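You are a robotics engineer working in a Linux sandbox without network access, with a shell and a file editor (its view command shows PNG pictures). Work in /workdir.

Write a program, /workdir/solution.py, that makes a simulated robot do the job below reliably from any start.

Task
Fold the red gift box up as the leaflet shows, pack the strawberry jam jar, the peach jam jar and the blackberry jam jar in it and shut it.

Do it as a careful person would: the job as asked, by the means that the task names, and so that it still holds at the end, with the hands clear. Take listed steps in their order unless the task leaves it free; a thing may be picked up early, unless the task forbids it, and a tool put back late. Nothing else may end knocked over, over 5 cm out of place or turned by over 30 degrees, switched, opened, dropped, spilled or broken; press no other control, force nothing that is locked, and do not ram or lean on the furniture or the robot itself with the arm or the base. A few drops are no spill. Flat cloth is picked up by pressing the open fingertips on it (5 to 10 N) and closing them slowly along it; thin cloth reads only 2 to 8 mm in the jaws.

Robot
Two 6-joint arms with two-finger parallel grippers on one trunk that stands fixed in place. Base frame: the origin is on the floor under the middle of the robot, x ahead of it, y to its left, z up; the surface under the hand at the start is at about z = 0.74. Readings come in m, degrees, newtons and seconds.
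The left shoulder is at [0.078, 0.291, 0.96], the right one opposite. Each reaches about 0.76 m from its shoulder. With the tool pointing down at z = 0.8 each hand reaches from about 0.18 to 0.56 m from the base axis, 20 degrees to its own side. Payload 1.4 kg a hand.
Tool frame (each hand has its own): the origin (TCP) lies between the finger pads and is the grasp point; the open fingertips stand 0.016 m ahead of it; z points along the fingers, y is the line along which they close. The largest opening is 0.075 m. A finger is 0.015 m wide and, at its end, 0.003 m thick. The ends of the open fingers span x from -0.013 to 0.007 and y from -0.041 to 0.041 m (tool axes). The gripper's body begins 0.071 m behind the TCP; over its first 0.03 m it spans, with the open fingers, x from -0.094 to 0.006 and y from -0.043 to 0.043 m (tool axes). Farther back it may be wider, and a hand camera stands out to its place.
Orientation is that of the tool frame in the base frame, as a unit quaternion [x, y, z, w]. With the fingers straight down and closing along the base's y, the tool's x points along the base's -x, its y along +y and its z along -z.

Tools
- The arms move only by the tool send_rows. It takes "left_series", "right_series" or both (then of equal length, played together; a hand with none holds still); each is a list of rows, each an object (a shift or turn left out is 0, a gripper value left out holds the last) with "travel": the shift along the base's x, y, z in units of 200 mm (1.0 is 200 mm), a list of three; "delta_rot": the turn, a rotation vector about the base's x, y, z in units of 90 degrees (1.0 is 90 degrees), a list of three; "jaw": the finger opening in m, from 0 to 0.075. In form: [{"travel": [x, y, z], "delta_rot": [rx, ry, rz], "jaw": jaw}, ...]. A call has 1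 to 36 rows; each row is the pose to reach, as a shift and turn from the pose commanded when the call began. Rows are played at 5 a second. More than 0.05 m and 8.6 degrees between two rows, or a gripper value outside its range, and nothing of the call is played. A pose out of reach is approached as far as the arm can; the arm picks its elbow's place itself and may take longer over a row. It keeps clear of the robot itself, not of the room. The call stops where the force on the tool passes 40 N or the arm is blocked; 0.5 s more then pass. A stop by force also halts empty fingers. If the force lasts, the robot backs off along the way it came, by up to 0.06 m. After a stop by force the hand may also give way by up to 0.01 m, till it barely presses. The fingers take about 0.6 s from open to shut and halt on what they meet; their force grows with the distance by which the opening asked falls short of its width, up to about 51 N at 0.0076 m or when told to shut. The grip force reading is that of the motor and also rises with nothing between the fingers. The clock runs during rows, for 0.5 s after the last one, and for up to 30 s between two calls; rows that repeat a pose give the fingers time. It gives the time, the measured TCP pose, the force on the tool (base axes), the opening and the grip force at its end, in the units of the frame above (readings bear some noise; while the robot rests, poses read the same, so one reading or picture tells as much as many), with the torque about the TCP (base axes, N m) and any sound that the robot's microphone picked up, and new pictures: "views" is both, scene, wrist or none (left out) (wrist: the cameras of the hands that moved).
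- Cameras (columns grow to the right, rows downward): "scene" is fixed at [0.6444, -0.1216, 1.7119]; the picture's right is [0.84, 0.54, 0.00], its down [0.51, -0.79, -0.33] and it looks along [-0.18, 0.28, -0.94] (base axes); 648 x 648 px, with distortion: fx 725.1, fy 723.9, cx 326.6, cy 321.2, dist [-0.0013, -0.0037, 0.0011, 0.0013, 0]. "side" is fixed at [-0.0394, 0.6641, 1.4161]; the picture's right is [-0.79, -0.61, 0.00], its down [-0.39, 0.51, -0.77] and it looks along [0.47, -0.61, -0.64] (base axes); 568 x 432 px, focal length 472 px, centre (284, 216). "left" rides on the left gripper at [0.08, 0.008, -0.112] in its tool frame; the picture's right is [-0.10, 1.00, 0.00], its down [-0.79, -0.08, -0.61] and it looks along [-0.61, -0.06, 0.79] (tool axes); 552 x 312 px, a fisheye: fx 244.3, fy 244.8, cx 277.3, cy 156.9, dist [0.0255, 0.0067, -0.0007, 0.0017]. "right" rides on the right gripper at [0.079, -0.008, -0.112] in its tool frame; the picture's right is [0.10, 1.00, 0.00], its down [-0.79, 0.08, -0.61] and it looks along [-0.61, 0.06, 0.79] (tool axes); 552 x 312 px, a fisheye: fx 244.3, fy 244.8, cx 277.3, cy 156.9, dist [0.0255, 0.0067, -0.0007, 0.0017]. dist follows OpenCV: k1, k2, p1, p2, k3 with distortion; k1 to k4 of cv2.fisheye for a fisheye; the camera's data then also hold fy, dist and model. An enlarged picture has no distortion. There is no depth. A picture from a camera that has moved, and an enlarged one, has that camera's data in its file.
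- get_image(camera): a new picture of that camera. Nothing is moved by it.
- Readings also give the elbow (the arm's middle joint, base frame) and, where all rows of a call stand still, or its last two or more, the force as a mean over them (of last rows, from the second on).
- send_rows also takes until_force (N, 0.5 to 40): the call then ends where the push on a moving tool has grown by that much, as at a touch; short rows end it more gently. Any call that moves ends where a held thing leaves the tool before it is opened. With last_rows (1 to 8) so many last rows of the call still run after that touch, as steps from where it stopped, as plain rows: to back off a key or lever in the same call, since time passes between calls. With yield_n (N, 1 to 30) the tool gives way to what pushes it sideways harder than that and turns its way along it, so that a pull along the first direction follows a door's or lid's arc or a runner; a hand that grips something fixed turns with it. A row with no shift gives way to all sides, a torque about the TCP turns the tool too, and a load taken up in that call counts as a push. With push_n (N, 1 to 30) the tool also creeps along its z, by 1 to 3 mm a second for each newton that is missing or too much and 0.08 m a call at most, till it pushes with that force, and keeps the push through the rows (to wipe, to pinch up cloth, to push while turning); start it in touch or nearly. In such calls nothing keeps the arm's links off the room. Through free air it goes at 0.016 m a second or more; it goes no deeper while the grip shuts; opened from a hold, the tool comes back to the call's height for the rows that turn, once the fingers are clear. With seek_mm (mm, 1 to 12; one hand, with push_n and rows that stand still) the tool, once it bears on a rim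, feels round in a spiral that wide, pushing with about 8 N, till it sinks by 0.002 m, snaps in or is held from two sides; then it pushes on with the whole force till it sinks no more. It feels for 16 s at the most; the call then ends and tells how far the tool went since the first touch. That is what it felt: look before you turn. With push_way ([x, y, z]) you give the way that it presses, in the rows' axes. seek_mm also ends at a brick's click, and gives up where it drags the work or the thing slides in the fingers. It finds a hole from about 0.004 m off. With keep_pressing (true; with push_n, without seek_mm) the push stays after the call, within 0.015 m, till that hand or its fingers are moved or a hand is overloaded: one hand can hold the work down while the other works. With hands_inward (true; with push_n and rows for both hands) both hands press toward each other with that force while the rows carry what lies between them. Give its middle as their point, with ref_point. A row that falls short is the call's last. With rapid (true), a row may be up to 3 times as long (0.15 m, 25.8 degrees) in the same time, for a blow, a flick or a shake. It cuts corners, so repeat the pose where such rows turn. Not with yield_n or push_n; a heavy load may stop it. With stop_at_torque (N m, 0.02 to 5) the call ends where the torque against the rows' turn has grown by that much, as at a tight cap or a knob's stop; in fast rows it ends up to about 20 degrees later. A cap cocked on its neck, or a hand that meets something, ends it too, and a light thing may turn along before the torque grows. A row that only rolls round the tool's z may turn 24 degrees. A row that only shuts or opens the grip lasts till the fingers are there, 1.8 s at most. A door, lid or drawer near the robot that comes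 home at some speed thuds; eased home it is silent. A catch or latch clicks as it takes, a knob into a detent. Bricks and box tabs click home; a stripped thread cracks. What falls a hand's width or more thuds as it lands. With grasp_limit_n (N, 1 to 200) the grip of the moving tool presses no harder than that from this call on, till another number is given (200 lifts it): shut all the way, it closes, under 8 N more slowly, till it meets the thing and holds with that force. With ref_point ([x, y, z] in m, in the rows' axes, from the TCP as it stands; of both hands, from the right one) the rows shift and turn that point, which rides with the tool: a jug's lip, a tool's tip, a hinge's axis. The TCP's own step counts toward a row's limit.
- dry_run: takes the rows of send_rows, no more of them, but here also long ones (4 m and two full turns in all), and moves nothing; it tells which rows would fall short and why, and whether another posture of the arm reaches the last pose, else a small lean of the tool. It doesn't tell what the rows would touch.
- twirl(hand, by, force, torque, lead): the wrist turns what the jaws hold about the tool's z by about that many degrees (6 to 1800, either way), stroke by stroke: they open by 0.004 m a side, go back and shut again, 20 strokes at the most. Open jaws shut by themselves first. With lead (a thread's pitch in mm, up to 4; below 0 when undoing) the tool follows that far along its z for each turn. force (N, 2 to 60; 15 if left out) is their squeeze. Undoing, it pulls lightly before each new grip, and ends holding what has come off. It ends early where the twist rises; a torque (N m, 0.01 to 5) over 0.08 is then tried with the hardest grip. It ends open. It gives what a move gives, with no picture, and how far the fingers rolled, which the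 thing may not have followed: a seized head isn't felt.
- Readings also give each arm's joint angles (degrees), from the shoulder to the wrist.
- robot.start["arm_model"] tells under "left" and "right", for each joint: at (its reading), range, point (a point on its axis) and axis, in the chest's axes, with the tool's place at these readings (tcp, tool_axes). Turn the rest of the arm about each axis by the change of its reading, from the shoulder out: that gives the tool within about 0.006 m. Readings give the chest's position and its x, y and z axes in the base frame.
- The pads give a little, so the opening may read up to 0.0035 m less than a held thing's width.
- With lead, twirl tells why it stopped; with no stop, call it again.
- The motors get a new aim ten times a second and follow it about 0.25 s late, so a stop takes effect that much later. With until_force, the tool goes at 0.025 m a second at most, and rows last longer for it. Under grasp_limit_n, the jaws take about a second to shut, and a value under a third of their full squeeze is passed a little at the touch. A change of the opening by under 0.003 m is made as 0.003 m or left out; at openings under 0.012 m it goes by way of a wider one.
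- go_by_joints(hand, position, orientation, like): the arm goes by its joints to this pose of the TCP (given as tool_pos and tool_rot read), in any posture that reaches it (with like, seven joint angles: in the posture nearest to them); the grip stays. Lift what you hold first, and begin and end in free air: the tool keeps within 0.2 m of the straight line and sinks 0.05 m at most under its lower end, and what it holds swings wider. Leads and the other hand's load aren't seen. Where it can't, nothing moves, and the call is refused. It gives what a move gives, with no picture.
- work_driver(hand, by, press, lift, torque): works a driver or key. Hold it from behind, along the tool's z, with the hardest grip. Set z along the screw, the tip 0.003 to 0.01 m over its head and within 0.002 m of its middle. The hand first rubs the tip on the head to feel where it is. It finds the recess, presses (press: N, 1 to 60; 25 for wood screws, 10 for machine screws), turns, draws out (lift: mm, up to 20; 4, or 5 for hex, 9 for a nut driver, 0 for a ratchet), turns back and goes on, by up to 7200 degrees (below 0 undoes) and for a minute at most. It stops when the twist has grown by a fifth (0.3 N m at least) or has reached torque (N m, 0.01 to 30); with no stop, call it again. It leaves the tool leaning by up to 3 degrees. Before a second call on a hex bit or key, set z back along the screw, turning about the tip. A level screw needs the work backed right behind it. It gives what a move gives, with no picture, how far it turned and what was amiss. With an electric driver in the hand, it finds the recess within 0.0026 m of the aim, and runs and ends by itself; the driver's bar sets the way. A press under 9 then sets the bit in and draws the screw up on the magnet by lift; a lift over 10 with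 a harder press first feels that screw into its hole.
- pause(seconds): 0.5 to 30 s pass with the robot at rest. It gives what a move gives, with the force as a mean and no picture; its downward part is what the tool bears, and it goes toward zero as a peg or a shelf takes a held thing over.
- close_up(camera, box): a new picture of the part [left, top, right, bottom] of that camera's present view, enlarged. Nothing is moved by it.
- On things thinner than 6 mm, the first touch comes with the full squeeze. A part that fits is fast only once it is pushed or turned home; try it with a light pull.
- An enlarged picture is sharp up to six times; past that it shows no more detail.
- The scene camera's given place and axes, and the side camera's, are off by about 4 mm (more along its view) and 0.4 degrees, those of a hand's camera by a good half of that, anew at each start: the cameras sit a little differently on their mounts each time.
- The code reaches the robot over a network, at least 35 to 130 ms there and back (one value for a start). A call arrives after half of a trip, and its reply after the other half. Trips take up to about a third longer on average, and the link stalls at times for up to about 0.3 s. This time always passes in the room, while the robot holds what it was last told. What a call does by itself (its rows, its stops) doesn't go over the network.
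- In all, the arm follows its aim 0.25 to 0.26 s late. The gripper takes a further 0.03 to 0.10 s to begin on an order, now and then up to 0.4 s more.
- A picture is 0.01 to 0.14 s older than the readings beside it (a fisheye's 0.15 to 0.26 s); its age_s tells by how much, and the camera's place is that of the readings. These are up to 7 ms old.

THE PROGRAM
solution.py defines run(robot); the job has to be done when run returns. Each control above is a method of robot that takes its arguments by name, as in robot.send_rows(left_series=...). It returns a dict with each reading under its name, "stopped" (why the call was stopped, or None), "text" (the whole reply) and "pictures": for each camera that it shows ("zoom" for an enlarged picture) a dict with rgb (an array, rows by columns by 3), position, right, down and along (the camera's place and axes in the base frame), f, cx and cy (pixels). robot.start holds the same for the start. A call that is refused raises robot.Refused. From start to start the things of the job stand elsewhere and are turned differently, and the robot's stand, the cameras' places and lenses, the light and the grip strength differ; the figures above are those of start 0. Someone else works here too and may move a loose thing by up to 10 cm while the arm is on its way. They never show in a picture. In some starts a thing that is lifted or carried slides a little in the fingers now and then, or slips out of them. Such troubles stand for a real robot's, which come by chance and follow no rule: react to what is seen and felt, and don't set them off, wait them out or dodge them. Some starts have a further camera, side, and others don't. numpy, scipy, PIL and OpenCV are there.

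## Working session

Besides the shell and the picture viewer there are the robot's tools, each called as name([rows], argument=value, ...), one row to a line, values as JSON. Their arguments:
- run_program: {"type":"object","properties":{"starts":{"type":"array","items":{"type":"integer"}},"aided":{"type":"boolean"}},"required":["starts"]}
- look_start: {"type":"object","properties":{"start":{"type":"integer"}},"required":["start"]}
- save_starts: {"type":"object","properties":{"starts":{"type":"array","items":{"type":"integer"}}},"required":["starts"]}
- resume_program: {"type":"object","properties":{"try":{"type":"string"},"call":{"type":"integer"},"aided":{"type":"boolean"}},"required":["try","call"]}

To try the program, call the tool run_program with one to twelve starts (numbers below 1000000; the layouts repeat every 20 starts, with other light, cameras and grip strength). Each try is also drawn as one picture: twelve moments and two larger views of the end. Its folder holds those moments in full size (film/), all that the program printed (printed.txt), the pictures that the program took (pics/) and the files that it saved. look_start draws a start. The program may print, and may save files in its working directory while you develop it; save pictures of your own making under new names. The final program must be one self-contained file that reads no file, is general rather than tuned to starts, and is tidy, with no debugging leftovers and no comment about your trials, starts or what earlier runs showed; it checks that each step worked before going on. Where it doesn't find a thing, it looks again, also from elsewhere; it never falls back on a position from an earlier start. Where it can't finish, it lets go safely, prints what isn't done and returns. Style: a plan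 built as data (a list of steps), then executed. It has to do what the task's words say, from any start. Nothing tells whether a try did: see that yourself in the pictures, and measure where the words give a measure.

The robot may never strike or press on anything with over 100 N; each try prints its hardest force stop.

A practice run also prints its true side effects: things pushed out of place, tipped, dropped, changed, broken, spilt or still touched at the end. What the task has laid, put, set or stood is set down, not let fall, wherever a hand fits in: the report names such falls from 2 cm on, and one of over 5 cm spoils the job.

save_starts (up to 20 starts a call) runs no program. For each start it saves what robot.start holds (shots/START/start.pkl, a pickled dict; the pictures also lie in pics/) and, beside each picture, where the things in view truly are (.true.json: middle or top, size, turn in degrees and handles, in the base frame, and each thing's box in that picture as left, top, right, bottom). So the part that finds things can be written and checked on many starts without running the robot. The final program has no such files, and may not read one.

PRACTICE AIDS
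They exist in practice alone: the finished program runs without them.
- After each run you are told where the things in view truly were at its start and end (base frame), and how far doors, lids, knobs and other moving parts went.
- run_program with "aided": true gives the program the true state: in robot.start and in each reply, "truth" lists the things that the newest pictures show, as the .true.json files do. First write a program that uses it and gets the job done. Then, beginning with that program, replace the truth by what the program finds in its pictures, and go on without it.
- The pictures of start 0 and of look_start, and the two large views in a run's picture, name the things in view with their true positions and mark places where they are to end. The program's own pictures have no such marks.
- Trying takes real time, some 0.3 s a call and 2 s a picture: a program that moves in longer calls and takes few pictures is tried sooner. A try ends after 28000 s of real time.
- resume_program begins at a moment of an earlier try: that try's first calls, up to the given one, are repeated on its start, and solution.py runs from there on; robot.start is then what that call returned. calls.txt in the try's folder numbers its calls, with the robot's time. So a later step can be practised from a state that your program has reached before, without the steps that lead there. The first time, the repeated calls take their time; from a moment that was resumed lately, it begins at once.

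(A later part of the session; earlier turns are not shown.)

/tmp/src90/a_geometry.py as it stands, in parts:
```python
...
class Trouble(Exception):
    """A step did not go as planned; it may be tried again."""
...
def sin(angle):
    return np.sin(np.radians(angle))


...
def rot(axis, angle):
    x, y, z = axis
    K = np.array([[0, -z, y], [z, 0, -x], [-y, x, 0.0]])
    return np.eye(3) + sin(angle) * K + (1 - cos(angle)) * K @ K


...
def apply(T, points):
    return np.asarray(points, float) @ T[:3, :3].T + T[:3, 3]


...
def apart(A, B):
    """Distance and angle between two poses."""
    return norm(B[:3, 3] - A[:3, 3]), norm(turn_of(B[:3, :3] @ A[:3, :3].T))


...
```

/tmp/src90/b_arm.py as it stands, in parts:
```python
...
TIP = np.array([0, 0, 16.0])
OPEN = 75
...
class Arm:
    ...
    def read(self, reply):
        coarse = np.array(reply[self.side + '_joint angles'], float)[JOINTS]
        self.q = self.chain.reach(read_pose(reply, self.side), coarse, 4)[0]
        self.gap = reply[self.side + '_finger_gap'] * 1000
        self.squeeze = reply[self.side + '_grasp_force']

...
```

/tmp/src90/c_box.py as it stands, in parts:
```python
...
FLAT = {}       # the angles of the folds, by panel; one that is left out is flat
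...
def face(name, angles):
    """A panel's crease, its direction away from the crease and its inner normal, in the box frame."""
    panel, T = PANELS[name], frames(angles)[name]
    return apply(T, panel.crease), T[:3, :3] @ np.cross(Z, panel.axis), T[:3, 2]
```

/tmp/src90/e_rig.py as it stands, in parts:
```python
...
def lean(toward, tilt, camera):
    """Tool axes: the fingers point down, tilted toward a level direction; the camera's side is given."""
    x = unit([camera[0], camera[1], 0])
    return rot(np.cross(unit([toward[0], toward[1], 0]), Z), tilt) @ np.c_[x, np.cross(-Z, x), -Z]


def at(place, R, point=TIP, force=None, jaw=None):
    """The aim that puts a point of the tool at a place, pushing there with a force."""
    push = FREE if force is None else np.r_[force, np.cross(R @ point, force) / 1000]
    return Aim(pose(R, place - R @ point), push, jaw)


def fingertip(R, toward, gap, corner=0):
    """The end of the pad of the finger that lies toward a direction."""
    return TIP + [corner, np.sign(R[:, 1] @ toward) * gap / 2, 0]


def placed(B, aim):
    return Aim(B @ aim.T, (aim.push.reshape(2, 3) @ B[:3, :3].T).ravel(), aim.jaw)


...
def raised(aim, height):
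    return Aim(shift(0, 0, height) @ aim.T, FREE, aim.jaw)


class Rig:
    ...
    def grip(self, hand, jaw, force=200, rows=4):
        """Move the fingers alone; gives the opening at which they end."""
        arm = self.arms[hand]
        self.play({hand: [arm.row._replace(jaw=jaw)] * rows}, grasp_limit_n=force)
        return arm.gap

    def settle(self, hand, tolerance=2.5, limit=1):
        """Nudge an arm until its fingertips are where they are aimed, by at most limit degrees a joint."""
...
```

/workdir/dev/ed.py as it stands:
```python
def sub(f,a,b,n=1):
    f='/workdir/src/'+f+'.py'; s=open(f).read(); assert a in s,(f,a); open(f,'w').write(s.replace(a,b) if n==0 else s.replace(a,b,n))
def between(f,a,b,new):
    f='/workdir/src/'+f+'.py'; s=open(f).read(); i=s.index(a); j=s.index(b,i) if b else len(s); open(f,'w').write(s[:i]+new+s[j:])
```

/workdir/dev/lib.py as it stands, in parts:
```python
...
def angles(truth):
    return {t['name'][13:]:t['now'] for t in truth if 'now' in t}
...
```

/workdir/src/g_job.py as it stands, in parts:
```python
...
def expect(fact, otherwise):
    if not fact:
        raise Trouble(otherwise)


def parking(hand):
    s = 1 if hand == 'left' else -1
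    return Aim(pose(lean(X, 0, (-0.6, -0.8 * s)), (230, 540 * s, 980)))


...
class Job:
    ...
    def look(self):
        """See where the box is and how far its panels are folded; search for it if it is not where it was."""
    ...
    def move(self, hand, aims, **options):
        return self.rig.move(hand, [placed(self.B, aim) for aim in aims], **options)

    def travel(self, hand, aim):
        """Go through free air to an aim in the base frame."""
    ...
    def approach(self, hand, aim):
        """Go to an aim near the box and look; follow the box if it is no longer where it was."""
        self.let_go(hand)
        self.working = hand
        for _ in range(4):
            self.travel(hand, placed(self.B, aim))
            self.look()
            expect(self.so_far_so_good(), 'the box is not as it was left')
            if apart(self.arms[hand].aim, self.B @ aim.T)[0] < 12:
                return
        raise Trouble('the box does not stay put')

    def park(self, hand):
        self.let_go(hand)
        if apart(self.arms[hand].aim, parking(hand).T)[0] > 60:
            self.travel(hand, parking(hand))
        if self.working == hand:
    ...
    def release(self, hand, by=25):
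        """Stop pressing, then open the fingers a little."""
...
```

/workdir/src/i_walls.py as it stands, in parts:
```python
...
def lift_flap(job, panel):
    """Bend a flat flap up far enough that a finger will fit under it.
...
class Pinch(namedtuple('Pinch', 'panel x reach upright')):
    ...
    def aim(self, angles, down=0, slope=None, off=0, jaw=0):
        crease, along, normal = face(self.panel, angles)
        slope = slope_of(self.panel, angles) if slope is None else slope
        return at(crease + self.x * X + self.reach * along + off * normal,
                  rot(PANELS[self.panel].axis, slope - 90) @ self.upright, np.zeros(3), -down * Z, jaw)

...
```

```bash
cd /workdir; grep -n "^##\|TROUBLE\|UNFIN\|click" runs/092_start31/log.txt | cut -c1-200| head -40; cat src/i_walls.py
```

```text
1:## 0 find the blank and the jars False
9:## 0 calibrate the right arm [289. 153. -94.]
10:## 0 calibrate the left arm [289. 153. -94.]
12:## 1 move the box to where the hands can work on it [289. 153. -94.]
42:## 1 lift the front wall off the table [350. 222.  -5.]
59:## 1 fold the front wall up [350. 220.  -5.]
73:## 2 move the box to where the hands can work on it [349. 221.  -5.]
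78:## 2 lift the tuck flap off the table [385. 117. -14.]
94:UNFINISHED {'front': 78, 'tuck': 0}
96:## 2 lift the tuck flap off the table [386. 122. -14.]
113:## 2 fold the back wall up [386. 124. -14.]
128:## 3 move the box to where the hands can work on it [386. 123. -14.]
133:## 3 lift the right side flap off the table [387. 223. -90.]
152:## 3 lift the left side flap off the table [387. 220. -89.]
165:UNFINISHED {'front': 70, 'tuck': 20, 'back': 69, 'lid': 6, 'innerR': 26, 'innerL': 0}
167:## 3 lift the left side flap off the table [384. 228. -88.]
181:UNFINISHED {'front': 70, 'tuck': 20, 'back': 68, 'lid': 5, 'innerR': 26, 'innerL': 0}
183:## 3 lift the left side flap off the table [382. 233. -88.]
195:UNFINISHED {'front': 70, 'tuck': 20, 'back': 68, 'lid': 5, 'innerR': 26, 'innerL': 0}
197:## 3 lift the left side flap off the table [382. 237. -87.]
209:UNFINISHED {'front': 70, 'tuck': 20, 'back': 68, 'lid': 5, 'innerR': 26, 'innerL': 0}
211:## 3 lift the left side flap off the table [381. 244. -87.]
223:UNFINISHED {'front': 70, 'tuck': 20, 'back': 67, 'lid': 5, 'innerR': 26, 'innerL': -1}
# ---------------------------------------------------------------- the long walls

CREASES = {'front': (-25, 68), 'tuck': (8, 62), 'innerL': (-5, 72), 'innerR': (-5, 72)}    # where along, opening


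def on_crease(panel, roll, height, gap, press=0, inset=4.6, jaw=None):
    """One fingertip just inside a flat flap's crease, the other beyond its free edge, rolled about the first."""
    crease, out, _ = face(panel, FLAT)
    sweep, camera = (27, -Y) if 'inner' in panel else (0, -X)
    level = lean(-camera, sweep, camera)
    spot = crease * [1, 1, 0] - inset * out - CREASES[panel][0] * camera + height * Z
    return at(spot, rot(np.cross(out, Z), roll) @ level, fingertip(level, -out, gap, 6 * (sweep > 0)),
              -press * Z, gap if jaw is None else jaw)


def lift_flap(job, panel):
    """Bend a flat flap up far enough that a finger will fit under it.

    One finger presses beside the crease, the other squeezes the free edge, and the hand rolls.
    """
    hand, gap = 'left', CREASES[panel][1]
    arm, (crease, out, _) = job.arms[hand], face(panel, FLAT)
    job.approach(hand, on_crease(panel, -3.2, 60, gap))
    job.move(hand, [on_crease(panel, -3.2, 10, gap)])
    job.rig.settle(hand)
    down = on_crease(panel, -3.2, 4, gap)
    middle = at(np.zeros(3), down.T[:3, :3], TIP + 6 * X * ('inner' in panel), -15 * Z)
    job.move(hand, [down, down._replace(push=middle.push)], speed=2)
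    job.angles.setdefault(panel, 0)
    job.rig.grip(hand, 0, 7, rows=5)
    held = job.rig.grip(hand, 0, 10, rows=3)
    inset = (crease - apply(job.tool(hand), fingertip(down.T[:3, :3], -out, held))) @ out
    for roll in (0, 5, 11, 18, 28, 40, 55):
        job.move(hand, [on_crease(panel, roll, 4 + 2 * sin(roll), held, 15, inset, 0)], spin=3, rest=0,
                 grasp_limit_n=min(10 + roll / 7, 13))
        if arm.gap < 35:
            break
    job.move(hand, [on_crease(panel, roll, 8, held, 0, inset, 0)], speed=3, rest=0, grasp_limit_n=10)
    job.rig.grip(hand, OPEN)
    job.move(hand, [on_crease(panel, 0.8 * roll, 40, OPEN, 0, -8), on_crease(panel, 0.4 * roll, 85, OPEN, 0, -8)],
             rest=0)
    job.angles[panel] = job.seen[panel] = 22 if roll > 45 else 6
    job.look()


def is_lifted(job, panel):
    return slope_of(panel, job.angles) > 12


class Pinch(namedtuple('Pinch', 'panel x reach upright')):
    """A grip on a flap, at x along the box and reach from the crease; upright is the tool's axes when it stands."""

    def aim(self, angles, down=0, slope=None, off=0, jaw=0):
        crease, along, normal = face(self.panel, angles)
        slope = slope_of(self.panel, angles) if slope is None else slope
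        return at(crease + self.x * X + self.reach * along + off * normal,
                  rot(PANELS[self.panel].axis, slope - 90) @ self.upright, np.zeros(3), -down * Z, jaw)

    def astride(self, angles):
        slope = slope_of(self.panel, angles)
        return self.aim(angles, slope=max(slope, 40), off=1.3 * (slope < 40), jaw=20 if slope < 40 else 30)

    def over(self, angles):
        return raised(backed(self.astride(angles), 48), 20)

    def take(self, job, hand):
        """Get the fingers round the flap and shut them; one that lies low is first lifted to 40 degrees."""
        job.approach(hand, self.over(job.angles))
        astride, low = self.astride(job.angles), 40 - slope_of(self.panel, job.angles)
        job.holds[hand] = Hold(self.panel)
        job.move(hand, [backed(astride, 45), backed(astride, 35)])
        job.rig.settle(hand)
        job.move(hand, [astride], speed=8, rest=0)
        if low > 0:
            job.angles[self.panel] += low
            job.move(hand, [self.aim(job.angles, off=-2.6, jaw=12), self.aim(job.angles, jaw=12)], speed=5)
        job.pinch(hand, 30)


FRONT_PINCH = Pinch('front', 30, 50.6, lean(X, 25, -X))
TUCK_PINCH = Pinch('tuck', 8, 43.6, lean(X, 42, -X))
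CLAMPS = {e: Pinch('front', 60 * e, 46, lean(-e * X, 32, e * X)) for e in END}


def raise_front(job):
    """Fold the front wall so far past upright that it springs back to upright; keep hold of it."""
    def swing(start, end, force):
        job.move(hand, [FRONT_PINCH.aim({'front': angle}, np.interp(angle, [90, 128, 148], [2, 4, force]))
                        for angle in np.linspace(start, end, 12)], spin=4, rest=3)
        expect(job.arms[hand].gap > 1.2, 'the front wall slipped out of the fingers')
    hand = 'left'
    FRONT_PINCH.take(job, hand)
    for farthest, force in ((156, 23), (157, 24), (158, 25)):
        swing(job.angles['front'], farthest, force)
        swing(140, 91, 4)
        job.release(hand)
        job.angles['front'] = 86
        job.look()
        job.move(hand, [FRONT_PINCH.aim(job.angles, jaw=12)], speed=8)
        job.pinch(hand, 30)
        if job.angles['front'] > 85:
            break
    job.angles['front'] = 78
    job.move(hand, [FRONT_PINCH.aim(job.angles)], spin=4, rest=0)


def on_base(height, press=0):
    return at(np.array([80, 7, height]), lean(Y, 38, -X), force=-press * Z, jaw=0)


def back_shape(angle):
    """How lid and tuck flap give while the back wall is raised by them."""
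    return {'back': angle, 'lid': np.interp(angle, [0, 15, 100, 143], [0, 11, 6, 0]),
            'tuck': np.interp(angle, [0, 15, 50, 100, 143], [40, 30, 25, 5, 8])}


def raise_back(job):
    """Fold the back wall over by the tuck flap while the other hand holds the base down; keep hold of the flap."""
    hand = 'left'
    job.approach('right', on_base(75))
    job.holds['right'] = Hold('base', [on_base(8), backed(on_base(8), 110)])
    job.move('right', [on_base(10)])
    job.move('right', [on_base(5.8), on_base(5.8, 9)], speed=3)
    TUCK_PINCH.take(job, hand)
    rising = [TUCK_PINCH.aim(back_shape(angle)) for angle in np.linspace(job.angles.get('back', 0), 102, 28)]
    job.angles.update(back_shape(104))
    job.move(hand, [*rising, TUCK_PINCH.aim(job.angles, 5)], spin=4)
    expect(job.arms[hand].gap > 1.2, 'the tuck flap slipped out of the fingers')
    job.park('right')
    job.move(hand, [TUCK_PINCH.aim(back_shape(angle), 4) for angle in np.linspace(106, 150, 14)], spin=4)
    job.angles.update(back=78, lid=1, tuck=22)
    job.move(hand, [*(TUCK_PINCH.aim(back_shape(angle)) for angle in np.linspace(143, 105, 6)),
                    TUCK_PINCH.aim(job.angles)], spin=4, rest=0)


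def clamp_front(job, e):
    """Have one hand pinch the front wall near an end, stand it upright and hold the box down by it."""
    hand, clamp = HAND_AT[e], CLAMPS[e]
    if job.holding(hand) != 'front':
        stand_by(job, -e)
        clamp.take(job, hand)
    if not job.arms[hand].row.push.any():
        job.move(hand, [clamp.aim(job.angles, 4), clamp.aim({'front': 90}, 8)], speed=4, grasp_limit_n=200)
    job.angles['front'] = 90


def bring(job, station):
    """Get the box to a station: by pushes while it is flat, later by the hold on it or by its front wall."""
    def ease(hand, pinch):
        return job.ease(hand, [placed(B, aim) for B in (job.B, on_table(*goal))
                               for aim in (pinch.over(job.angles), pinch.aim(job.angles))])
    goal, job.home = job.choose_place(station), None
    holders = [hand for hand in job.holds if job.holding(hand) in ('front', 'tuck', 'side')]
    if job.angles.get('front', 0) < 50:
        push_blank(job, goal)
        job.park('right')
    else:
        grips = [('left', FRONT_PINCH), ('left', CLAMPS[-1])] + [('right', CLAMPS[1])] * (not job.jar)
        hand, pinch = (holders[-1], None) if holders else max(grips, key=lambda grip: ease(*grip))
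        job.park(OTHER[hand])
        if pinch:
            pinch.take(job, hand)
        job.carry(hand, goal)
        job.let_go(hand)
    job.look()
    expect(norm((place_of(job.B) - goal) * [1, 0.7, 2.6]) < 40 or job.room_for_work(station, job.B, -5) > -5,
           'the box did not get to where it is wanted')
    job.home = station.place, job.B


def is_brought(job, station):
    """Whether the box has been brought to a station, and is still about there or has room enough where it is."""
    if not station or not job.home or (job.home[0] != station.place).any():
        return not station
    return all(np.less(apart(job.home[1], job.B), (28, 11))) or job.room_for_work(station, job.B, 0) > 0


def stand_by(job, e):
    """Have a hand wait off its end of the box."""
    job.let_go(HAND_AT[e])
    job.travel(HAND_AT[e], placed(job.B, at(np.array([e * 215, 10, 150]), lean((-e, 0.5), 20, (e * 0.7, -1)))))


# ---------------------------------------------------------------- the ears

def on_ear(e, wall, angle, wall_angle=None):
    """The shut fingertips on the outside of an ear that is folded by angle; before it if the angle is 0."""
    def way(azimuth):
        return np.array([-e * cos(azimuth), sin(azimuth), 0])
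    if wall == 'back':
        f, lead, slope = 1, 38, np.interp(angle, [0, 40, 90, 130, 165], [80, 88, 80, 64, 56])
        azimuth, camera, tilt = (np.interp(angle, [0, 20, 50, 80, 120, 170], values) for values in (
            [15, 28, 40, 45, 48, 48], [275, 283, 295, 295, 270, 245], [57, 57, 55, 55, 55, 53]))
    else:
        f, lead, slope = -1, 22, 88
        azimuth, camera, tilt = np.interp(angle, [90, 160], [5, -22]), *((185, 45) if e > 0 else (355, 30))
    ear = f'{wall} ear{END[e]}'
    T = frames({wall: wall_angle or slope, ear: angle})[ear]
    spot = apply(T, (e * (87.4 + np.interp(angle, [70, 130], [26, 31])), f * 73.6, CARD / 2))
    spot += -T[:3, 2] * np.interp(angle, [110, 170], [5, 2]) if angle else [0, f * lead, 2]
    push = np.interp(angle, [0, 5, 20, 150, 175], [0, 1, 2.3, 2.3, 1])
    return at(spot, lean(way(azimuth), tilt, way(camera)), force=push * T[:3, 2], jaw=0)


def fold_ear(job, e, wall):
    """Sweep an ear round until it lies against its wall, so that it springs back square."""
    hand, f = HAND_AT[e], 1 if wall == 'back' else -1
    clamp_front(job, -e)
    job.approach(hand, placed(shift(35 * e, 12 * f, 35), on_ear(e, wall, 0, job.angles[wall])))
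    job.move(hand, [on_ear(e, wall, 0, job.angles[wall])])
    job.angles[f'{wall} ear{END[e]}'] = 90
    sweep = [on_ear(e, wall, angle) for angle in np.linspace(5, 177 - 5 * f, 12)]
    job.move(hand, sweep, speed=8)
    R = sweep[-1].T[:3, :3]
    job.move(hand, [at(np.array(spot), R) for spot in ((66 * e, 14 * f, 38), (76 * e, 4 * f, 66), (130 * e, 0, 90))],
             rest=0)
    if wall == 'back':
        job.angles['back'] = 60
```

```bash
cd /workdir; sed -n 78,112p runs/092_start31/log.txt | cut -c1-200; echo ...; sed -n 133,196p runs/092_start31/log.txt | cut -c1-200; grep -A17 "lift the left side" runs/092_start27/log.txt | cut -c1-200
```

```text
## 2 lift the tuck flap off the table [385. 117. -14.]
145 259s approach/travel l(5,226,57) e(-2,5,-2) g61.6
148 261s action/lift_flap l(7,224,8) e(1,3,-0) g61.6
149 262s lift_flap/settle l(4,222,6) e(-2,-1,-2) g61.6
150 263s lift_flap/settle l(3,221,8) e(-3,-2,0) g61.6
151 264s lift_flap/settle l(4,221,7) e(-1,-1,-0) g61.6
152 267s action/lift_flap l(6,222,0) e(-0,1,-2) g61.6
153 273s action/lift_flap l(5,221,0) e(-0,2,-2) g52.8 S8 box 1,2,-0,1,0
154 275s action/lift_flap l(5,221,0) e(-0,2,-2) g52.8 S8 box 1,2,-0,1,0
155 276s action/lift_flap l(6,220,1) e(-0,-1,-3) g52.8 S7 tuck=2 box 1,2,-0,1,0
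156 277s action/lift_flap l(6,221,4) e(-0,1,-3) g50.0 S8 tuck=8 box -0,2,-0,1,0
157 278s action/lift_flap l(6,221,7) e(-0,0,-3) g50.0 S8 tuck=13 box -0,2,-0,1,0
158 280s action/lift_flap l(5,215,8) e(-1,-4,-5) g33.2 S0 tuck=0 box 0,3,-0,1,0
159 282s action/lift_flap l(3,213,13) e(-3,-2,-3) g0.0 box 1,6,-0,1,0
160 283s action/lift_flap l(5,218,18) e(-1,1,2) g75.2 box 0,4,-0,1,0
161 285s action/lift_flap l(11,239,88) e(5,3,-1) g75.2 box 0,4,-0,1,0
UNFINISHED {'front': 78, 'tuck': 0}
MARK  164 286.4
## 2 lift the tuck flap off the table [386. 122. -14.]
165 288s approach/travel l(10,223,56) e(4,3,-3) g62.0
168 291s action/lift_flap l(7,222,9) e(1,0,0) g62.0
169 293s action/lift_flap l(6,222,0) e(-0,1,-2) g61.6
170 300s action/lift_flap l(6,221,0) e(-0,2,-2) g51.6 S4 box -1,2,-1,1,0
171 301s action/lift_flap l(7,222,0) e(0,3,-2) g46.8 S8 box -1,2,-1,1,0
172 302s action/lift_flap l(7,222,2) e(0,1,-2) g46.8 S7 tuck=3 box -1,2,-1,1,0
173 303s action/lift_flap l(7,222,4) e(-0,1,-2) g46.8 S8 tuck=8 box -1,2,-1,1,0
174 304s action/lift_flap l(7,222,7) e(-0,1,-2) g46.8 S7 tuck=13 box -1,2,-1,0,0
175 305s action/lift_flap l(7,220,10) e(-0,-0,-2) g46.8 S16 tuck=19 box -1,2,-1,0,0
176 307s action/lift_flap l(7,218,14) e(0,-1,-2) g46.4 S16 tuck=29 box -1,2,-1,1,0
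177 308s action/lift_flap l(7,214,18) e(-0,-2,-2) g46.4 S15 tuck=41 box -1,2,-1,1,0
178 310s action/lift_flap l(7,209,23) e(0,-2,-2) g46.4 S15 tuck=56 box -1,2,-1,1,0
179 312s action/lift_flap l(7,212,30) e(0,-1,2) g30.4 S0 tuck=26
180 314s action/lift_flap l(8,215,37) e(2,2,10) g74.8
181 317s action/lift_flap l(10,241,100) e(4,5,1) g74.8
MARK  184 318.1
...
## 3 lift the right side flap off the table [387. 223. -90.]
209 389s approach/travel l(188,1,61) e(2,0,0) g72.4
   LOOK 211 [-0.3  0.2 -0.2] 0.86 front:70-13 calls 2
212 391s action/lift_flap l(189,1,11) e(2,1,1) g72.4
213 394s action/lift_flap l(191,-1,4) e(4,-1,-1) g72.0
214 401s action/lift_flap l(189,-1,4) e(6,-1,-1) g58.0 S6 box 4,-0,0,1,0
215 402s action/lift_flap l(189,-1,4) e(6,-1,-1) g58.0 S6 box 4,-0,0,1,0
216 403s action/lift_flap l(188,-0,5) e(-1,-0,-2) g58.0 S6 innerR=2 box 4,-0,0,1,0
217 404s action/lift_flap l(189,-1,7) e(1,-1,-2) g55.2 S8 innerR=7 box 4,-0,0,1,0
218 405s action/lift_flap l(188,-1,10) e(0,-1,-2) g55.2 S8 innerR=12 box 4,-0,0,1,0
219 407s action/lift_flap l(188,-1,15) e(1,-1,-1) g53.6 S9 topR=1 innerR=19 box 4,-0,0,1,0
220 408s action/lift_flap l(184,-1,20) e(0,-1,-1) g53.6 S8 innerR=28 box 4,-0,0,1,0
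221 410s action/lift_flap l(181,3,28) e(1,-0,2) g48.4 S9 innerR=41 box 4,-0,-1,1,0
222 412s action/lift_flap l(173,2,31) e(-1,-1,-0) g48.4 S8 innerR=55 box 4,-0,-1,1,0
223 414s action/lift_flap l(172,1,37) e(-2,2,3) g32.0 S0 back=71 innerR=26 box 4,1,0,1,0
224 416s action/lift_flap l(173,2,37) e(-1,3,4) g74.4 box 4,1,0,1,0
225 418s action/lift_flap l(200,2,104) e(7,3,2) g74.4 box 4,1,0,1,0
   LOOK 227 [-0.8 -0.6 -0. ] 0.85 front:70-8 calls 2
MARK  228 419.3
## 3 lift the left side flap off the table [387. 220. -89.]
229 424s approach/travel l(-187,-1,61) e(1,-1,-0) g74.4 S0
232 426s action/lift_flap l(-189,0,11) e(-1,1,0) g74.4 S0
233 429s action/lift_flap l(-191,0,5) e(-3,0,0) g74.4 S0
234 435s action/lift_flap l(-189,1,4) e(-5,-0,-0) g55.2 S5 box -3,-0,0,1,0
235 436s action/lift_flap l(-190,-1,4) e(-7,-0,-0) g52.8 S6 box -3,1,0,1,0
236 438s action/lift_flap l(-191,-1,5) e(-0,-1,-2) g52.8 S6 innerL=2 box -3,1,0,1,0
237 439s action/lift_flap l(-191,-0,8) e(-1,-1,-1) g49.6 S7 innerL=8 box -3,-0,0,1,0
238 440s action/lift_flap l(-189,-1,9) e(1,-2,-3) g39.2 S0 innerL=0 box -3,-0,0,1,0
239 442s action/lift_flap l(-179,-2,8) e(7,-4,-7) g16.4 S0 lid=6 box -5,-1,0,0,0
240 443s action/lift_flap l(-177,-0,14) e(4,-8,-5) g0.0 back=70 box -11,-4,1,1,0
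241 445s action/lift_flap l(-186,2,20) e(-2,-5,1) g74.8 box -7,-3,1,1,0
242 447s action/lift_flap l(-197,10,94) e(-4,3,2) g74.8 box -7,-3,1,1,0
UNFINISHED {'front': 70, 'tuck': 20, 'back': 69, 'lid': 6, 'innerR': 26, 'innerL': 0}
MARK  245 448.3
## 3 lift the left side flap off the table [384. 228. -88.]
246 451s approach/travel l(-187,1,63) e(1,1,2) g71.6
249 453s action/lift_flap l(-189,2,12) e(-2,2,1) g71.6
250 454s lift_flap/settle l(-190,1,11) e(-2,1,0) g71.6
251 457s action/lift_flap l(-191,2,5) e(-4,2,0) g71.6
252 463s action/lift_flap l(-189,1,5) e(-5,1,-0) g55.6 S4 box -3,-0,-0,1,0
253 464s action/lift_flap l(-190,1,5) e(-6,1,0) g52.8 S6 box -3,-0,-0,1,0
254 466s action/lift_flap l(-193,1,6) e(-2,1,-1) g50.0 S8 innerL=3 box -2,-0,-0,1,0
255 467s action/lift_flap l(-192,1,8) e(-2,1,-1) g50.0 S8 innerL=7 box -2,-0,-0,1,0
256 468s action/lift_flap l(-191,0,11) e(-1,0,-1) g50.0 S9 innerL=12 box -2,-0,-0,1,0
257 470s action/lift_flap l(-182,-2,11) e(4,-3,-4) g30.4 S0 innerL=0 box -5,-2,-0,1,0
258 472s action/lift_flap l(-177,-1,13) e(4,-8,-6) g0.0 back=69 box -10,-4,1,1,0
259 474s action/lift_flap l(-188,2,20) e(-2,-4,1) g75.2 box -6,-2,1,1,0
260 476s action/lift_flap l(-200,10,93) e(-5,5,0) g75.2 box -6,-2,1,1,0
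UNFINISHED {'front': 70, 'tuck': 20, 'back': 68, 'lid': 5, 'innerR': 26, 'innerL': 0}
MARK  263 477.2
## 3 lift the left side flap off the table [382. 233. -88.]
264 479s approach/travel l(-187,0,59) e(-0,-0,-2) g72.0
267 482s action/lift_flap l(-188,3,11) e(-1,3,0) g72.0
268 483s lift_flap/settle l(-187,-1,10) e(0,-1,-1) g72.0
269 486s action/lift_flap l(-189,2,6) e(-3,2,1) g71.6
270 492s action/lift_flap l(-190,2,5) e(-6,1,1) g53.2 S4 box -2,-0,0,1,0
271 493s action/lift_flap l(-194,1,6) e(-8,1,1) g44.8 S9 innerL=1
272 494s action/lift_flap l(-198,0,6) e(-3,0,-1) g40.0 S6
273 495s action/lift_flap l(-193,0,7) e(0,0,-1) g29.2 S0 innerL=0 box -2,1,0,1,0
274 497s action/lift_flap l(-182,-1,8) e(8,-1,-4) g0.0 back=68 box -5,-0,0,1,0
275 499s action/lift_flap l(-185,1,10) e(6,1,-3) g74.4 box -4,1,0,0,0
276 500s action/lift_flap l(-200,5,88) e(-3,5,-1) g74.4 box -4,1,0,0,0
UNFINISHED {'front': 70, 'tuck': 20, 'back': 68, 'lid': 5, 'innerR': 26, 'innerL': 0}
MARK  279 502.1
## 3 lift the left side flap off the table [382. 222. -89.]
233 428s approach/travel l(-188,2,59) e(-1,1,-2) g71.6
236 430s action/lift_flap l(-188,2,12) e(-0,2,1) g71.6
237 434s action/lift_flap l(-187,2,6) e(1,2,1) g71.3
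238 440s action/lift_flap l(-185,2,6) e(-1,2,1) g58.3 S4 back=72 box -4,0,-0,1,0
239 441s action/lift_flap l(-186,2,6) e(-2,2,1) g54.2 S8 box -4,0,-0,1,0
240 442s action/lift_flap l(-187,1,6) e(-1,2,-1) g54.2 S8 innerL=3 box -4,0,-0,1,0
241 443s action/lift_flap l(-186,2,9) e(-0,2,-0) g53.9 S8 innerL=8 box -4,0,-0,1,0
242 444s action/lift_flap l(-186,2,12) e(-0,2,-1) g53.9 S8 innerL=13 box -4,0,-0,1,0
243 445s action/lift_flap l(-184,2,16) e(-1,2,-0) g53.9 S8 innerL=20 box -4,0,-0,1,0
244 447s action/lift_flap l(-182,2,21) e(0,2,1) g53.9 S8 topL=1 innerL=29 box -4,0,-0,1,0
245 448s action/lift_flap l(-178,2,26) e(0,2,1) g53.3 S12 innerL=42 box -4,0,-0,1,0
246 450s action/lift_flap l(-171,1,30) e(1,1,1) g53.3 S12 innerL=56 box -4,0,-0,1,0
247 452s action/lift_flap l(-173,-1,34) e(-0,-1,2) g41.2 S0 innerL=26 box -3,0,-0,1,0
248 454s action/lift_flap l(-176,-3,37) e(-2,-2,5) g75.0 topL=-1 box -3,1,-0,1,0
249 456s action/lift_flap l(-200,2,104) e(-4,3,2) g75.0
MARK  252 457.4
## 3 fold the right back ear in [382. 224. -90.]
```

```bash
cd /workdir; cat src/c_box.py | sed -n 1,93p; cat > /tmp/s.py <<'E'
import glob,re
for key in ('front wall off','tuck flap off','right side flap off','left side flap off'):
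    print(key); rows=[]
    for f in sorted(glob.glob('/workdir/runs/08[5-9]_start*/log.txt')+glob.glob('/workdir/runs/09*_start*/log.txt')):
        for blk in open(f).read().split('## ')[1:]:
            if key in blk.split('\n')[0]:
                g=[float(x) for x in re.findall(r'action/lift_flap.*? g([\d.]+)',blk)]
                if len(g)<6: continue
                rows.append((g[3],g[2:9],'FAIL' if 'UNFINISHED' in blk else '',f.split('/')[-2]))
    rows.sort()
    print(len(rows),'held',[r[0] for r in rows])
    for r in rows:
        if r[2]: print('  ',r[1],r[3])
E
python3 /tmp/s.py
```

```text
# ---------------------------------------------------------------- the box

Panel = namedtuple('Panel', 'parent crease axis outline')
END = {-1: 'L', 1: 'R'}
HAND_AT = {-1: 'left', 1: 'right'}
CARD = 3.0


def cut_blank():
    """The panels of the flat blank, each after the one that it hangs on."""
    def across(half):
        return half + [(-x, y) for x, y in half[::-1] if x]

    def along(half):
        return half + [(x, -y) for x, y in half[::-1]]
    panels = {
        'base': (None, (0, 0), X, across([(90.7, -46.6), (90.7, 46.6)])),
        'front': ('base', (0, -46.6), -X,
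                  across([(0, -93.4), (5.4, -95), (9.3, -99), (11, -104.2), (87.5, -104.2), (87.5, -46.6)])),
        'back': ('base', (0, 46.6), X, across([(87.5, 46.6), (87.5, 104.4)])),
        'lid': ('back', (0, 104.4), X, across([(80, 104.4), (80, 194.6)])),
        'tuck': ('lid', (0, 194.6), X,
                 across([(74.6, 194.6), (74.6, 223), (73, 231.8), (68.3, 238.8), (61.3, 243.6), (52.4, 245.2)]))}
    ear = [(87.4, 49.8), (125.4, 49.8), (129.4, 53.9), (129.4, 86.5), (104.6, 101.1), (87.4, 102.2)]
    wing = [(79.4, 107.2), (87, 108.6), (95.5, 112.2), (103.5, 117.8), (112, 125.5), (120, 134.5),
            (127.9, 145.2), (127.9, 170.2), (79.4, 187.3)]
    for e, end in END.items():
        for name, parent, crease, outline in (
                ('front ear', 'front', 87.4, [(x, -y) for x, y in ear]),
                ('back ear', 'back', 87.4, ear),
                ('wing', 'lid', 79.4, wing),
                ('outer', 'base', 90.7, along([(90.7, 46.8), (96, 47.8), (149.2, 47.8)])),
                ('top', 'outer' + end, 149.2, along([(149.2, 43.7), (155.7, 43.7)])),
                ('inner', 'top' + end, 155.7, along([(155.7, 43.7), (211, 40.7), (211, 10), (214, 8.2)]))):
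            panels[name + end] = (parent, (e * crease, 0), -e * Y, [(e * x, y) for x, y in outline])
    for name, (parent, crease, axis, outline) in panels.items():
        anticlockwise = int(np.sign(cv2.contourArea(np.array(outline, 'f4'), True)))
        panels[name] = Panel(parent, np.r_[crease, CARD / 2], axis,
                             np.array([(*p, CARD / 2) for p in outline[::anticlockwise]]))
    return panels


def fill(outline, step=5):
    """Points all over a panel."""
    low, high = outline.min(0), outline.max(0)
    contour = outline[:, :2].astype('f4')
    grid = [(x, y, CARD / 2) for x in np.arange(low[0], high[0], step) for y in np.arange(low[1], high[1], step)
            if cv2.pointPolygonTest(contour, (float(x), float(y)), False) > 0]
    return np.vstack([polyline([*outline, outline[0]], step), *grid])


def stretches():
    """The panels' rims in short pieces: their ends, their panel's number, whether they are cut and not creased."""
    for number, (name, panel) in enumerate(PANELS.items()):
        creases = [p for other, p in PANELS.items() if p.parent and name in (other, p.parent)]
        rim = polyline([*panel.outline, panel.outline[0]], 7)
        for ends in np.stack([rim[:-1], rim[1:]], 1):
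            yield ends, number, all(norm(np.cross(ends - p.crease, p.axis)) > 0.2 for p in creases)


PANELS = cut_blank()
FACES = {name: fill(panel.outline) for name, panel in PANELS.items()}
RIM, OWNER, CUT = map(np.array, zip(*stretches()))
FLAT = {}       # the angles of the folds, by panel; one that is left out is flat


def frames(angles, B=np.eye(4)):
    """For each panel, the move that takes it from the flat blank to where it is."""
    out = {}
    for name, panel in PANELS.items():
        R = rot(panel.axis, angles.get(name, 0))
        out[name] = out.get(panel.parent, B) @ pose(R, panel.crease - R @ panel.crease)
    return out


def surface(angles, B=np.eye(4)):
    return np.vstack([apply(T, FACES[name]) for name, T in frames(angles, B).items()])


def lineage(name):
    return [name] + lineage(PANELS[name].parent) if name else []


def slope_of(name, angles):
    return sum(angles.get(panel, 0) for panel in lineage(name))


def face(name, angles):
    """A panel's crease, its direction away from the crease and its inner normal, in the box frame."""
    panel, T = PANELS[name], frames(angles)[name]
    return apply(T, panel.crease), T[:3, :3] @ np.cross(Z, panel.axis), T[:3, 2]


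front wall off
29 held [49.0, 50.9, 52.5, 52.5, 53.1, 53.1, 53.6, 53.9, 54.2, 54.3, 54.3, 54.4, 54.4, 54.6, 54.7, 54.9, 54.9, 55.1, 55.2, 55.4, 57.3, 57.3, 57.4, 57.4, 57.7, 58.1, 58.3, 58.8, 58.9]
   [54.4, 49.0, 48.6, 48.6, 48.6, 35.8, 16.6] 089_start24
   [57.3, 53.1, 52.8, 52.8, 52.8, 52.8, 38.1] 092_start26
   [59.7, 58.3, 58.3, 58.0, 58.0, 57.7, 37.1] 092_start38
   [58.8, 58.8, 58.5, 58.5, 44.7, 22.9, 0.0] 089_start39
   [60.7, 58.9, 58.9, 58.7, 58.5, 58.2, 37.2] 092_start37
tuck flap off
33 held [45.5, 46.8, 49.3, 50.2, 50.2, 50.2, 50.2, 50.3, 50.4, 50.4, 50.8, 51.1, 51.5, 51.5, 51.6, 51.8, 51.9, 52.1, 52.1, 52.2, 52.2, 52.4, 52.5, 52.6, 52.8, 52.9, 53.3, 54.4, 54.6, 54.6, 54.7, 55.0, 55.1]
   [52.2, 51.8, 51.8, 51.8, 48.6, 29.4, 0.0] 092_start26
   [54.5, 52.1, 52.1, 52.1, 51.8, 35.0, 6.9] 089_start28
   [52.8, 52.8, 52.8, 50.0, 50.0, 33.2, 0.0] 092_start31
   [53.3, 53.3, 53.3, 51.1, 50.9, 50.6, 31.0] 089_start25
   [54.6, 54.6, 54.6, 54.3, 51.6, 34.8, 0.0] 092_start36
   [54.7, 54.7, 54.4, 54.4, 52.8, 32.6, 0.0] 092_start26
   [55.0, 55.0, 54.7, 54.7, 54.4, 34.6, 0.0] 089_start26
   [55.1, 55.1, 54.8, 52.5, 52.1, 36.6, 9.9] 092_start28
right side flap off
24 held [52.1, 52.5, 53.9, 54.6, 54.9, 55.1, 56.3, 56.3, 56.4, 56.5, 56.9, 57.0, 57.0, 57.3, 57.3, 57.4, 57.4, 57.7, 58.0, 58.2, 59.2, 59.2, 59.5, 60.9]
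left side flap off
28 held [43.6, 44.8, 46.4, 46.9, 50.5, 51.7, 51.8, 52.5, 52.8, 52.8, 54.2, 54.2, 54.7, 54.8, 55.4, 56.2, 56.3, 56.4, 57.0, 57.1, 57.3, 58.0, 58.6, 58.9, 59.0, 59.2, 60.0, 60.3]
   [50.8, 43.6, 43.6, 30.8, 0.0, 75.2, 75.2] 092_start31
   [53.2, 44.8, 40.0, 29.2, 0.0, 74.4, 74.4] 092_start31
   [52.0, 46.4, 46.4, 32.8, 0.0, 74.8, 74.8] 092_start31
   [49.5, 46.9, 47.1, 47.1, 21.1, 0.0, 75.0] 092_start37
   [55.2, 52.8, 52.8, 49.6, 39.2, 16.4, 0.0] 092_start31
   [55.6, 52.8, 50.0, 50.0, 50.0, 30.4, 0.0] 092_start31
```

```bash
cd /workdir; cat > /tmp/e.py <<'E'
exec(open('/workdir/dev/ed.py').read())
between('i_walls',"CREASES = ","def is_lifted",'''# For each flap: where along its crease it is taken, and the fingers' opening before and after they meet its edge.
Span = namedtuple('Span', 'along before after')
SPANS = {'front': Span(-25, 68, 54.5), 'tuck': Span(8, 62, 49.5), 'innerL': Span(-5, 72, 57.5), 'innerR': Span(-5, 72, 57.5)}


def on_crease(panel, roll, height, gap, inset, press=0, jaw=None):
    """One fingertip inset inside a flat flap's crease, the other beyond its free edge, rolled about the first."""
    crease, out, _ = face(panel, FLAT)
    sweep, camera = (27, -Y) if 'inner' in panel else (0, -X)
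    level = lean(-camera, sweep, camera)
    spot = crease * [1, 1, 0] - inset * out - SPANS[panel].along * camera + height * Z
    return at(spot, rot(np.cross(out, Z), roll) @ level, fingertip(level, -out, gap, 6 * (sweep > 0)),
              -press * Z, gap if jaw is None else jaw)


def span_flap(job, hand, panel):
    """Press the open fingertips down across a flat flap and shut them on its edge, so that one ends at the crease."""
    _, gap, wanted = SPANS[panel]
    inset = 3.4 if panel == 'tuck' else 4.6
    for goes_left in (3, 2, 1, 0):
        job.approach(hand, on_crease(panel, -3.2, 60, gap, inset))
        job.move(hand, [on_crease(panel, -3.2, 10, gap, inset)])
        job.rig.settle(hand)
        down = on_crease(panel, -3.2, 4, gap, inset)
        middle = at(np.zeros(3), down.T[:3, :3], TIP + 6 * X * ('inner' in panel), -15 * Z)
        job.move(hand, [down, down._replace(push=middle.push)], speed=2)
        job.rig.grip(hand, 0, 7, rows=5)
        held = job.rig.grip(hand, 0, 10, rows=3)
        if abs(held - wanted) < 3.2 or not goes_left:
            return held
        inset += np.clip((wanted - held) / 2.5, -2.5, 2.5) * (held > 35)
        job.release(hand, 8)
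        job.move(hand, [raised(down, 25)._replace(jaw=None)], rest=0)


def lift_flap(job, panel):
    """Bend a flat flap up far enough that a finger will fit under it.

    One finger presses beside the crease, the other squeezes the free edge, and the hand rolls.
    """
    hand, (crease, out, _) = 'left', face(panel, FLAT)
    held = span_flap(job, hand, panel)
    tool = job.tool(hand)
    inset = (crease - apply(tool, fingertip(tool[:3, :3], -out, held))) @ out
    for roll in (0, 5, 11, 18, 28, 40, 55):
        job.move(hand, [on_crease(panel, roll, 4 + 2 * sin(roll), held, inset, 15, 0)], spin=3, rest=0,
                 grasp_limit_n=min(10 + roll / 7, 13))
        if job.arms[hand].gap < 35:
            break
    job.move(hand, [on_crease(panel, roll, 8, held, inset, 0, 0)], speed=3, rest=0, grasp_limit_n=10)
    job.rig.grip(hand, OPEN)
    job.move(hand, [on_crease(panel, 0.8 * roll, 40, OPEN, -8), on_crease(panel, 0.4 * roll, 85, OPEN, -8)], rest=0)
    job.angles[panel] = job.seen[panel] = 22 if roll > 45 else 6
    job.look()


''')
between('g_job',"        for _ in range(4):\n            self.travel(hand, placed(self.B, aim))","    def park","""        for _ in range(4):
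            wanted = placed(self.B, aim)
            self.travel(hand, wanted)
            self.look()
            expect(self.so_far_so_good(), 'the box is not as it was left')
            if apart(wanted.T, self.B @ aim.T)[0] < 12:
                if apart(wanted.T, self.arms[hand].aim)[0] > 12:
                    self.travel(hand, wanted)
                return
        raise Trouble('the box does not stay put')

""")
E
python3 /tmp/e.py; grep -n "on_crease\|CREASES" src/*.py dev/*.py | grep -v i_walls; cat src/y_plan.py; grep -n -B14 -A3 "TROUBLE" runs/092_start20/log.txt | cut -c1-200 | tail -32
```

```text
src/y_plan.py:8:    gap = CREASES[panel][1]
src/y_plan.py:9:    return uses('left', on_crease(panel, -3, 60, gap), on_crease(panel, -3, 4, gap),
src/y_plan.py:10:                *(on_crease(panel, roll, 4, gap, 15) for roll in (5, 25)), on_crease(panel, 55, 6, gap, 15))
dev/x3.py:4:    job.approach(hand,on_crease(panel,-3.2,60,gap,0,inset))
dev/x3.py:5:    job.move(hand,[on_crease(panel,-3.2,10,gap,0,inset)]); job.rig.settle(hand)
dev/x3.py:6:    down=on_crease(panel,-3.2,4,gap,0,inset)
dev/x3.py:12:        job.move(hand,[on_crease(panel,r,4+2*sin(r),held,press,inset,0)],spin=3,rest=0)
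# ---------------------------------------------------------------- the plan

def uses(hand, *aims):
    return [(hand, aim) for aim in aims]


def crease_uses(panel):
    gap = CREASES[panel][1]
    return uses('left', on_crease(panel, -3, 60, gap), on_crease(panel, -3, 4, gap),
                *(on_crease(panel, roll, 4, gap, 15) for roll in (5, 25)), on_crease(panel, 55, 6, gap, 15))


def pinch_uses(pinch, shapes):
    return uses('left', pinch.over({pinch.panel: 20}), pinch.astride({pinch.panel: 20}), *map(pinch.aim, shapes))


def end_uses(e):
    """The poses of the hand that folds the ears and creases the flap at one end, and of the one that holds."""
    ears = [on_ear(e, wall, angle) for wall in ('front', 'back') for angle in (0, 50, 90, 130, 175)]
    return uses(HAND_AT[-e], CLAMPS[-e].aim({'front': 90}), CLAMPS[-e].over({'front': 80})) + uses(
        HAND_AT[e], *ears, on_ear(e, 'back', 0, 60), scoop(e, 0, 20, 32, 16, 5), backed(scoop(e, 0, 20, 32, 16, 5), 50),
        scoop(e, 70, 55, 32, 22), deep_pinch(e, 42, 50, 60), deep_pinch(e, 0, 105, 0))


def roll_uses(e):
    start = before_roll(e, 22)
    return uses(HAND_AT[e], raised(backed(start, 45), 35), start, rising(e, 88), on_side(e, rock=7), on_side(e, 14))


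WALLS_UP = {'front': 85, 'back': 80, 'tuck': 20}
BUILT = {**lid_shape(0, 15), 'front': 90, **{name + end: 90 for name in ('front ear', 'back ear', 'outer', 'top', 'inner') for end in 'LR'}}

FOR_FRONT = Station(np.array([375, 220, -5]), FLAT, crease_uses('front') + pinch_uses(
    FRONT_PINCH, [{'front': angle} for angle in (90, 120, 146)]))
FOR_BACK = Station(np.array([385, 160, -24]), {'front': 83}, crease_uses('tuck') + uses(
    'right', on_base(6), on_base(75)) + pinch_uses(TUCK_PINCH, map(back_shape, (30, 65, 100, 125, 150))))
FOR_FLAPS = Station(np.array([375, 225, -90]), WALLS_UP, crease_uses('innerL') + crease_uses('innerR') + uses(
    'left', TUCK_PINCH.aim(WALLS_UP)) + end_uses(1))
FOR_SIDES = Station(np.array([388, 202, -89]), {**WALLS_UP, 'outerR': 22, 'topR': 46, 'innerR': 17},
                    end_uses(-1) + roll_uses(-1) + roll_uses(1) + uses(
    'right', backed(on_lid_edge(1, 56, 2, 44), 80), on_lid_edge(1, 56, 2, 44), on_lid_edge(1, 74, 2),
    on_lid_edge(1, 90, 2)))
FOR_JARS = Station(np.array([385, 100, -90]), BUILT, uses('right', on_side(1), *(
    aim for x in SLOTS.values() for aim in into_box(x, 0, 20 if x > 20 else 30)[::4])))
FOR_LID = Station(np.array([420, 130, -80]), BUILT, [
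    (HAND_AT[e], aim) for e in END for aim in (
        backed(before_wing(e, BUILT), 45), on_wing(e, BUILT, 90, 46), on_wing(e, BUILT, 172, 8),
        EDGES[e].over(BUILT), EDGES[e].aim(BUILT))] + uses(
    'right', EDGES[1].aim(lid_shape(10, 98)), backed(EDGES[1].aim(lid_shape(10, 98)), 45)) + uses(
    'left', raised(wedged(10, 98, -12), 40), wedged(60, 125, 30), on_lid(89, -18, 56)))

# A step is done with the box at its station.  It is finished when its check says so (without one: when it has
# run to its end) and its folds are at least so far.
Step = namedtuple('Step', 'what action arguments folds check station', defaults=((), {}, None, None))
SIDES = {-1: 'left', 1: 'right'}


def at_station(station, *steps):
    return [step._replace(station=station) for step in steps]


def lifting(what, panel):
    return Step(f'lift the {what} off the table', lift_flap, (panel,), check=is_lifted)


def end_steps(e):
    return [*(Step(f'fold the {SIDES[e]} {wall} ear in', fold_ear, (e, wall), {f'{wall} ear{END[e]}': 76})
              for wall in ('back', 'front')),
            Step(f'crease the {SIDES[e]} side flap', crease_top, (e,), {'outer' + END[e]: 8})]


def jar_steps(name):
    return [Step(f'take the {name} jam jar', take_jar, (name,), check=is_taken),
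            Step(f'stand the {name} jam jar in the box', set_jar, (name,), check=is_packed)]


# The plan, in stages.  Within a stage, a step that has come undone is done again.
PLAN = [
    [Step('find the blank and the jars', survey),
     *(Step(f'calibrate the {hand} arm', calibrate, (hand,)) for hand in HANDS[::-1])],
    at_station(FOR_FRONT, lifting('front wall', 'front'), Step('fold the front wall up', raise_front, (), {'front': 55})),
    at_station(FOR_BACK, lifting('tuck flap', 'tuck'), Step('fold the back wall up', raise_back, (), {'back': 50})),
    at_station(FOR_FLAPS, *(lifting(f'{SIDES[e]} side flap', 'inner' + END[e]) for e in (1, -1)), *end_steps(1)),
    at_station(FOR_SIDES, *end_steps(-1)),
    at_station(FOR_SIDES, *(Step(f'roll the {SIDES[e]} side wall in and lock it', build_side, (e,), check=is_locked)
                            for e in END)) + at_station(FOR_JARS, Step('see that the side walls hold', check_sides)),
    at_station(FOR_JARS, *(step for name in SLOTS for step in jar_steps(name))),
    at_station(FOR_LID, *(Step(f'fold the {SIDES[e]} lid wing', fold_wing, (e,), {'wing' + END[e]: 84}) for e in (1, -1))),
    [Step('tuck the lid in', shut_lid, check=is_tucked, station=FOR_LID), Step('press the lid home', press_lid, check=is_shut)],
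    [Step('take the hands away and check the box', finish)],
]
TRIES = 5


def is_finished(job, step):
    ran = step.check(job, *step.arguments) if step.check else step.what in job.done
    return ran and all(job.angles.get(name, 0) >= least for name, least in step.folds.items())


def perform(job, step):
    job.done.discard(step.what)
    try:
        step.action(job, *step.arguments)
        if step.folds and job.working not in job.holds:
            job.look()
        job.done.add(step.what)
    except (Trouble, job.robot.Refused) as trouble:
        print(f'Could not {step.what}: {trouble}.')
        job.recover()
        if isinstance(trouble, Cramped) and step.station:
            job.shunned.append(place_of(job.B))
            job.home = None


def work_through(job, stage):
    """Do the first unfinished step of a stage until none is left; gives the steps that could not be done."""
    tries, job.shunned = Counter(), []
    while left := [k for k, step in enumerate(stage) if not is_finished(job, step)]:
        step = stage[left[0]]
        if not is_brought(job, step.station):
            step = Step('move the box to where the hands can work on it', bring, (step.station,))
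        tries[left[0], step.what] += 1
        if tries[left[0], step.what] > TRIES:
            break
        job.so_far_so_good = lambda: (all(is_finished(job, earlier) for earlier in stage[:left[0]])
                                      and is_brought(job, step.station))
        perform(job, step)
    return [stage[k] for k in left]


def give_up(job, steps):
    with suppress(Trouble):
        put_back(job)
    job.recover()
    for hand in HANDS:
        with suppress(Trouble):
            job.park(hand)
    print('Not done:', '; '.join(dict.fromkeys(step.what for step in steps)) + '.')


def run(robot):
    job = Job(robot)
    for number, stage in enumerate(PLAN):
        if left := work_through(job, stage):
            return give_up(job, left + [step for later in PLAN[number + 1:] for step in later])
    print('The box is folded, packed and shut.')
390-484 930s let_go/release l(-60,42,167) e(-1,0,-0) g26.9 tuck=22
391-485 932s approach/let_go l(-106,35,194) e(-1,4,-1) g26.9
392-486 934s approach/travel l(-153,90,126) e(-0,-1,-2) g46.0
393-492 939s views_all_round/travel l(-154,-70,253) e(1,-0,-1) g46.0
394-   LOOK 495 [0.  0.5 0.1] 0.74 wingR:92+19 calls 9
395-496 944s approach/travel l(-155,91,125) e(-2,1,-3) g46.0 lid=-1
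396-502 949s views_all_round/travel l(-154,-69,254) e(0,1,0) g46.0
397-   LOOK 505 [1.1 0.2 0.1] 0.72 wingR:92+22 calls 9
398-506 954s approach/travel l(-154,91,126) e(-2,1,-2) g46.0
399-512 959s views_all_round/travel l(-154,-70,254) e(0,-0,-0) g46.0
400-   LOOK 515 [0.8 0.5 0.1] 0.75 wingR:92+20 calls 9
401-516 964s approach/travel l(-154,91,126) e(-1,1,-2) g46.0
402-522 969s views_all_round/travel l(-155,-70,253) e(-1,-1,-1) g46.0
403-   LOOK 525 [0.8 0.1 0.2] 0.77 wingR:92+20 calls 9
404:TROUBLE the box does not stay put fold_wing/approach
405-528 972s let_go/release r(60,40,168) e(2,1,-1) g2.0
406-529 974s let_go/release r(60,40,169) e(1,1,-0) g26.9
407-530 975s recover/let_go r(114,41,168) e(0,2,-1) g26.9
```

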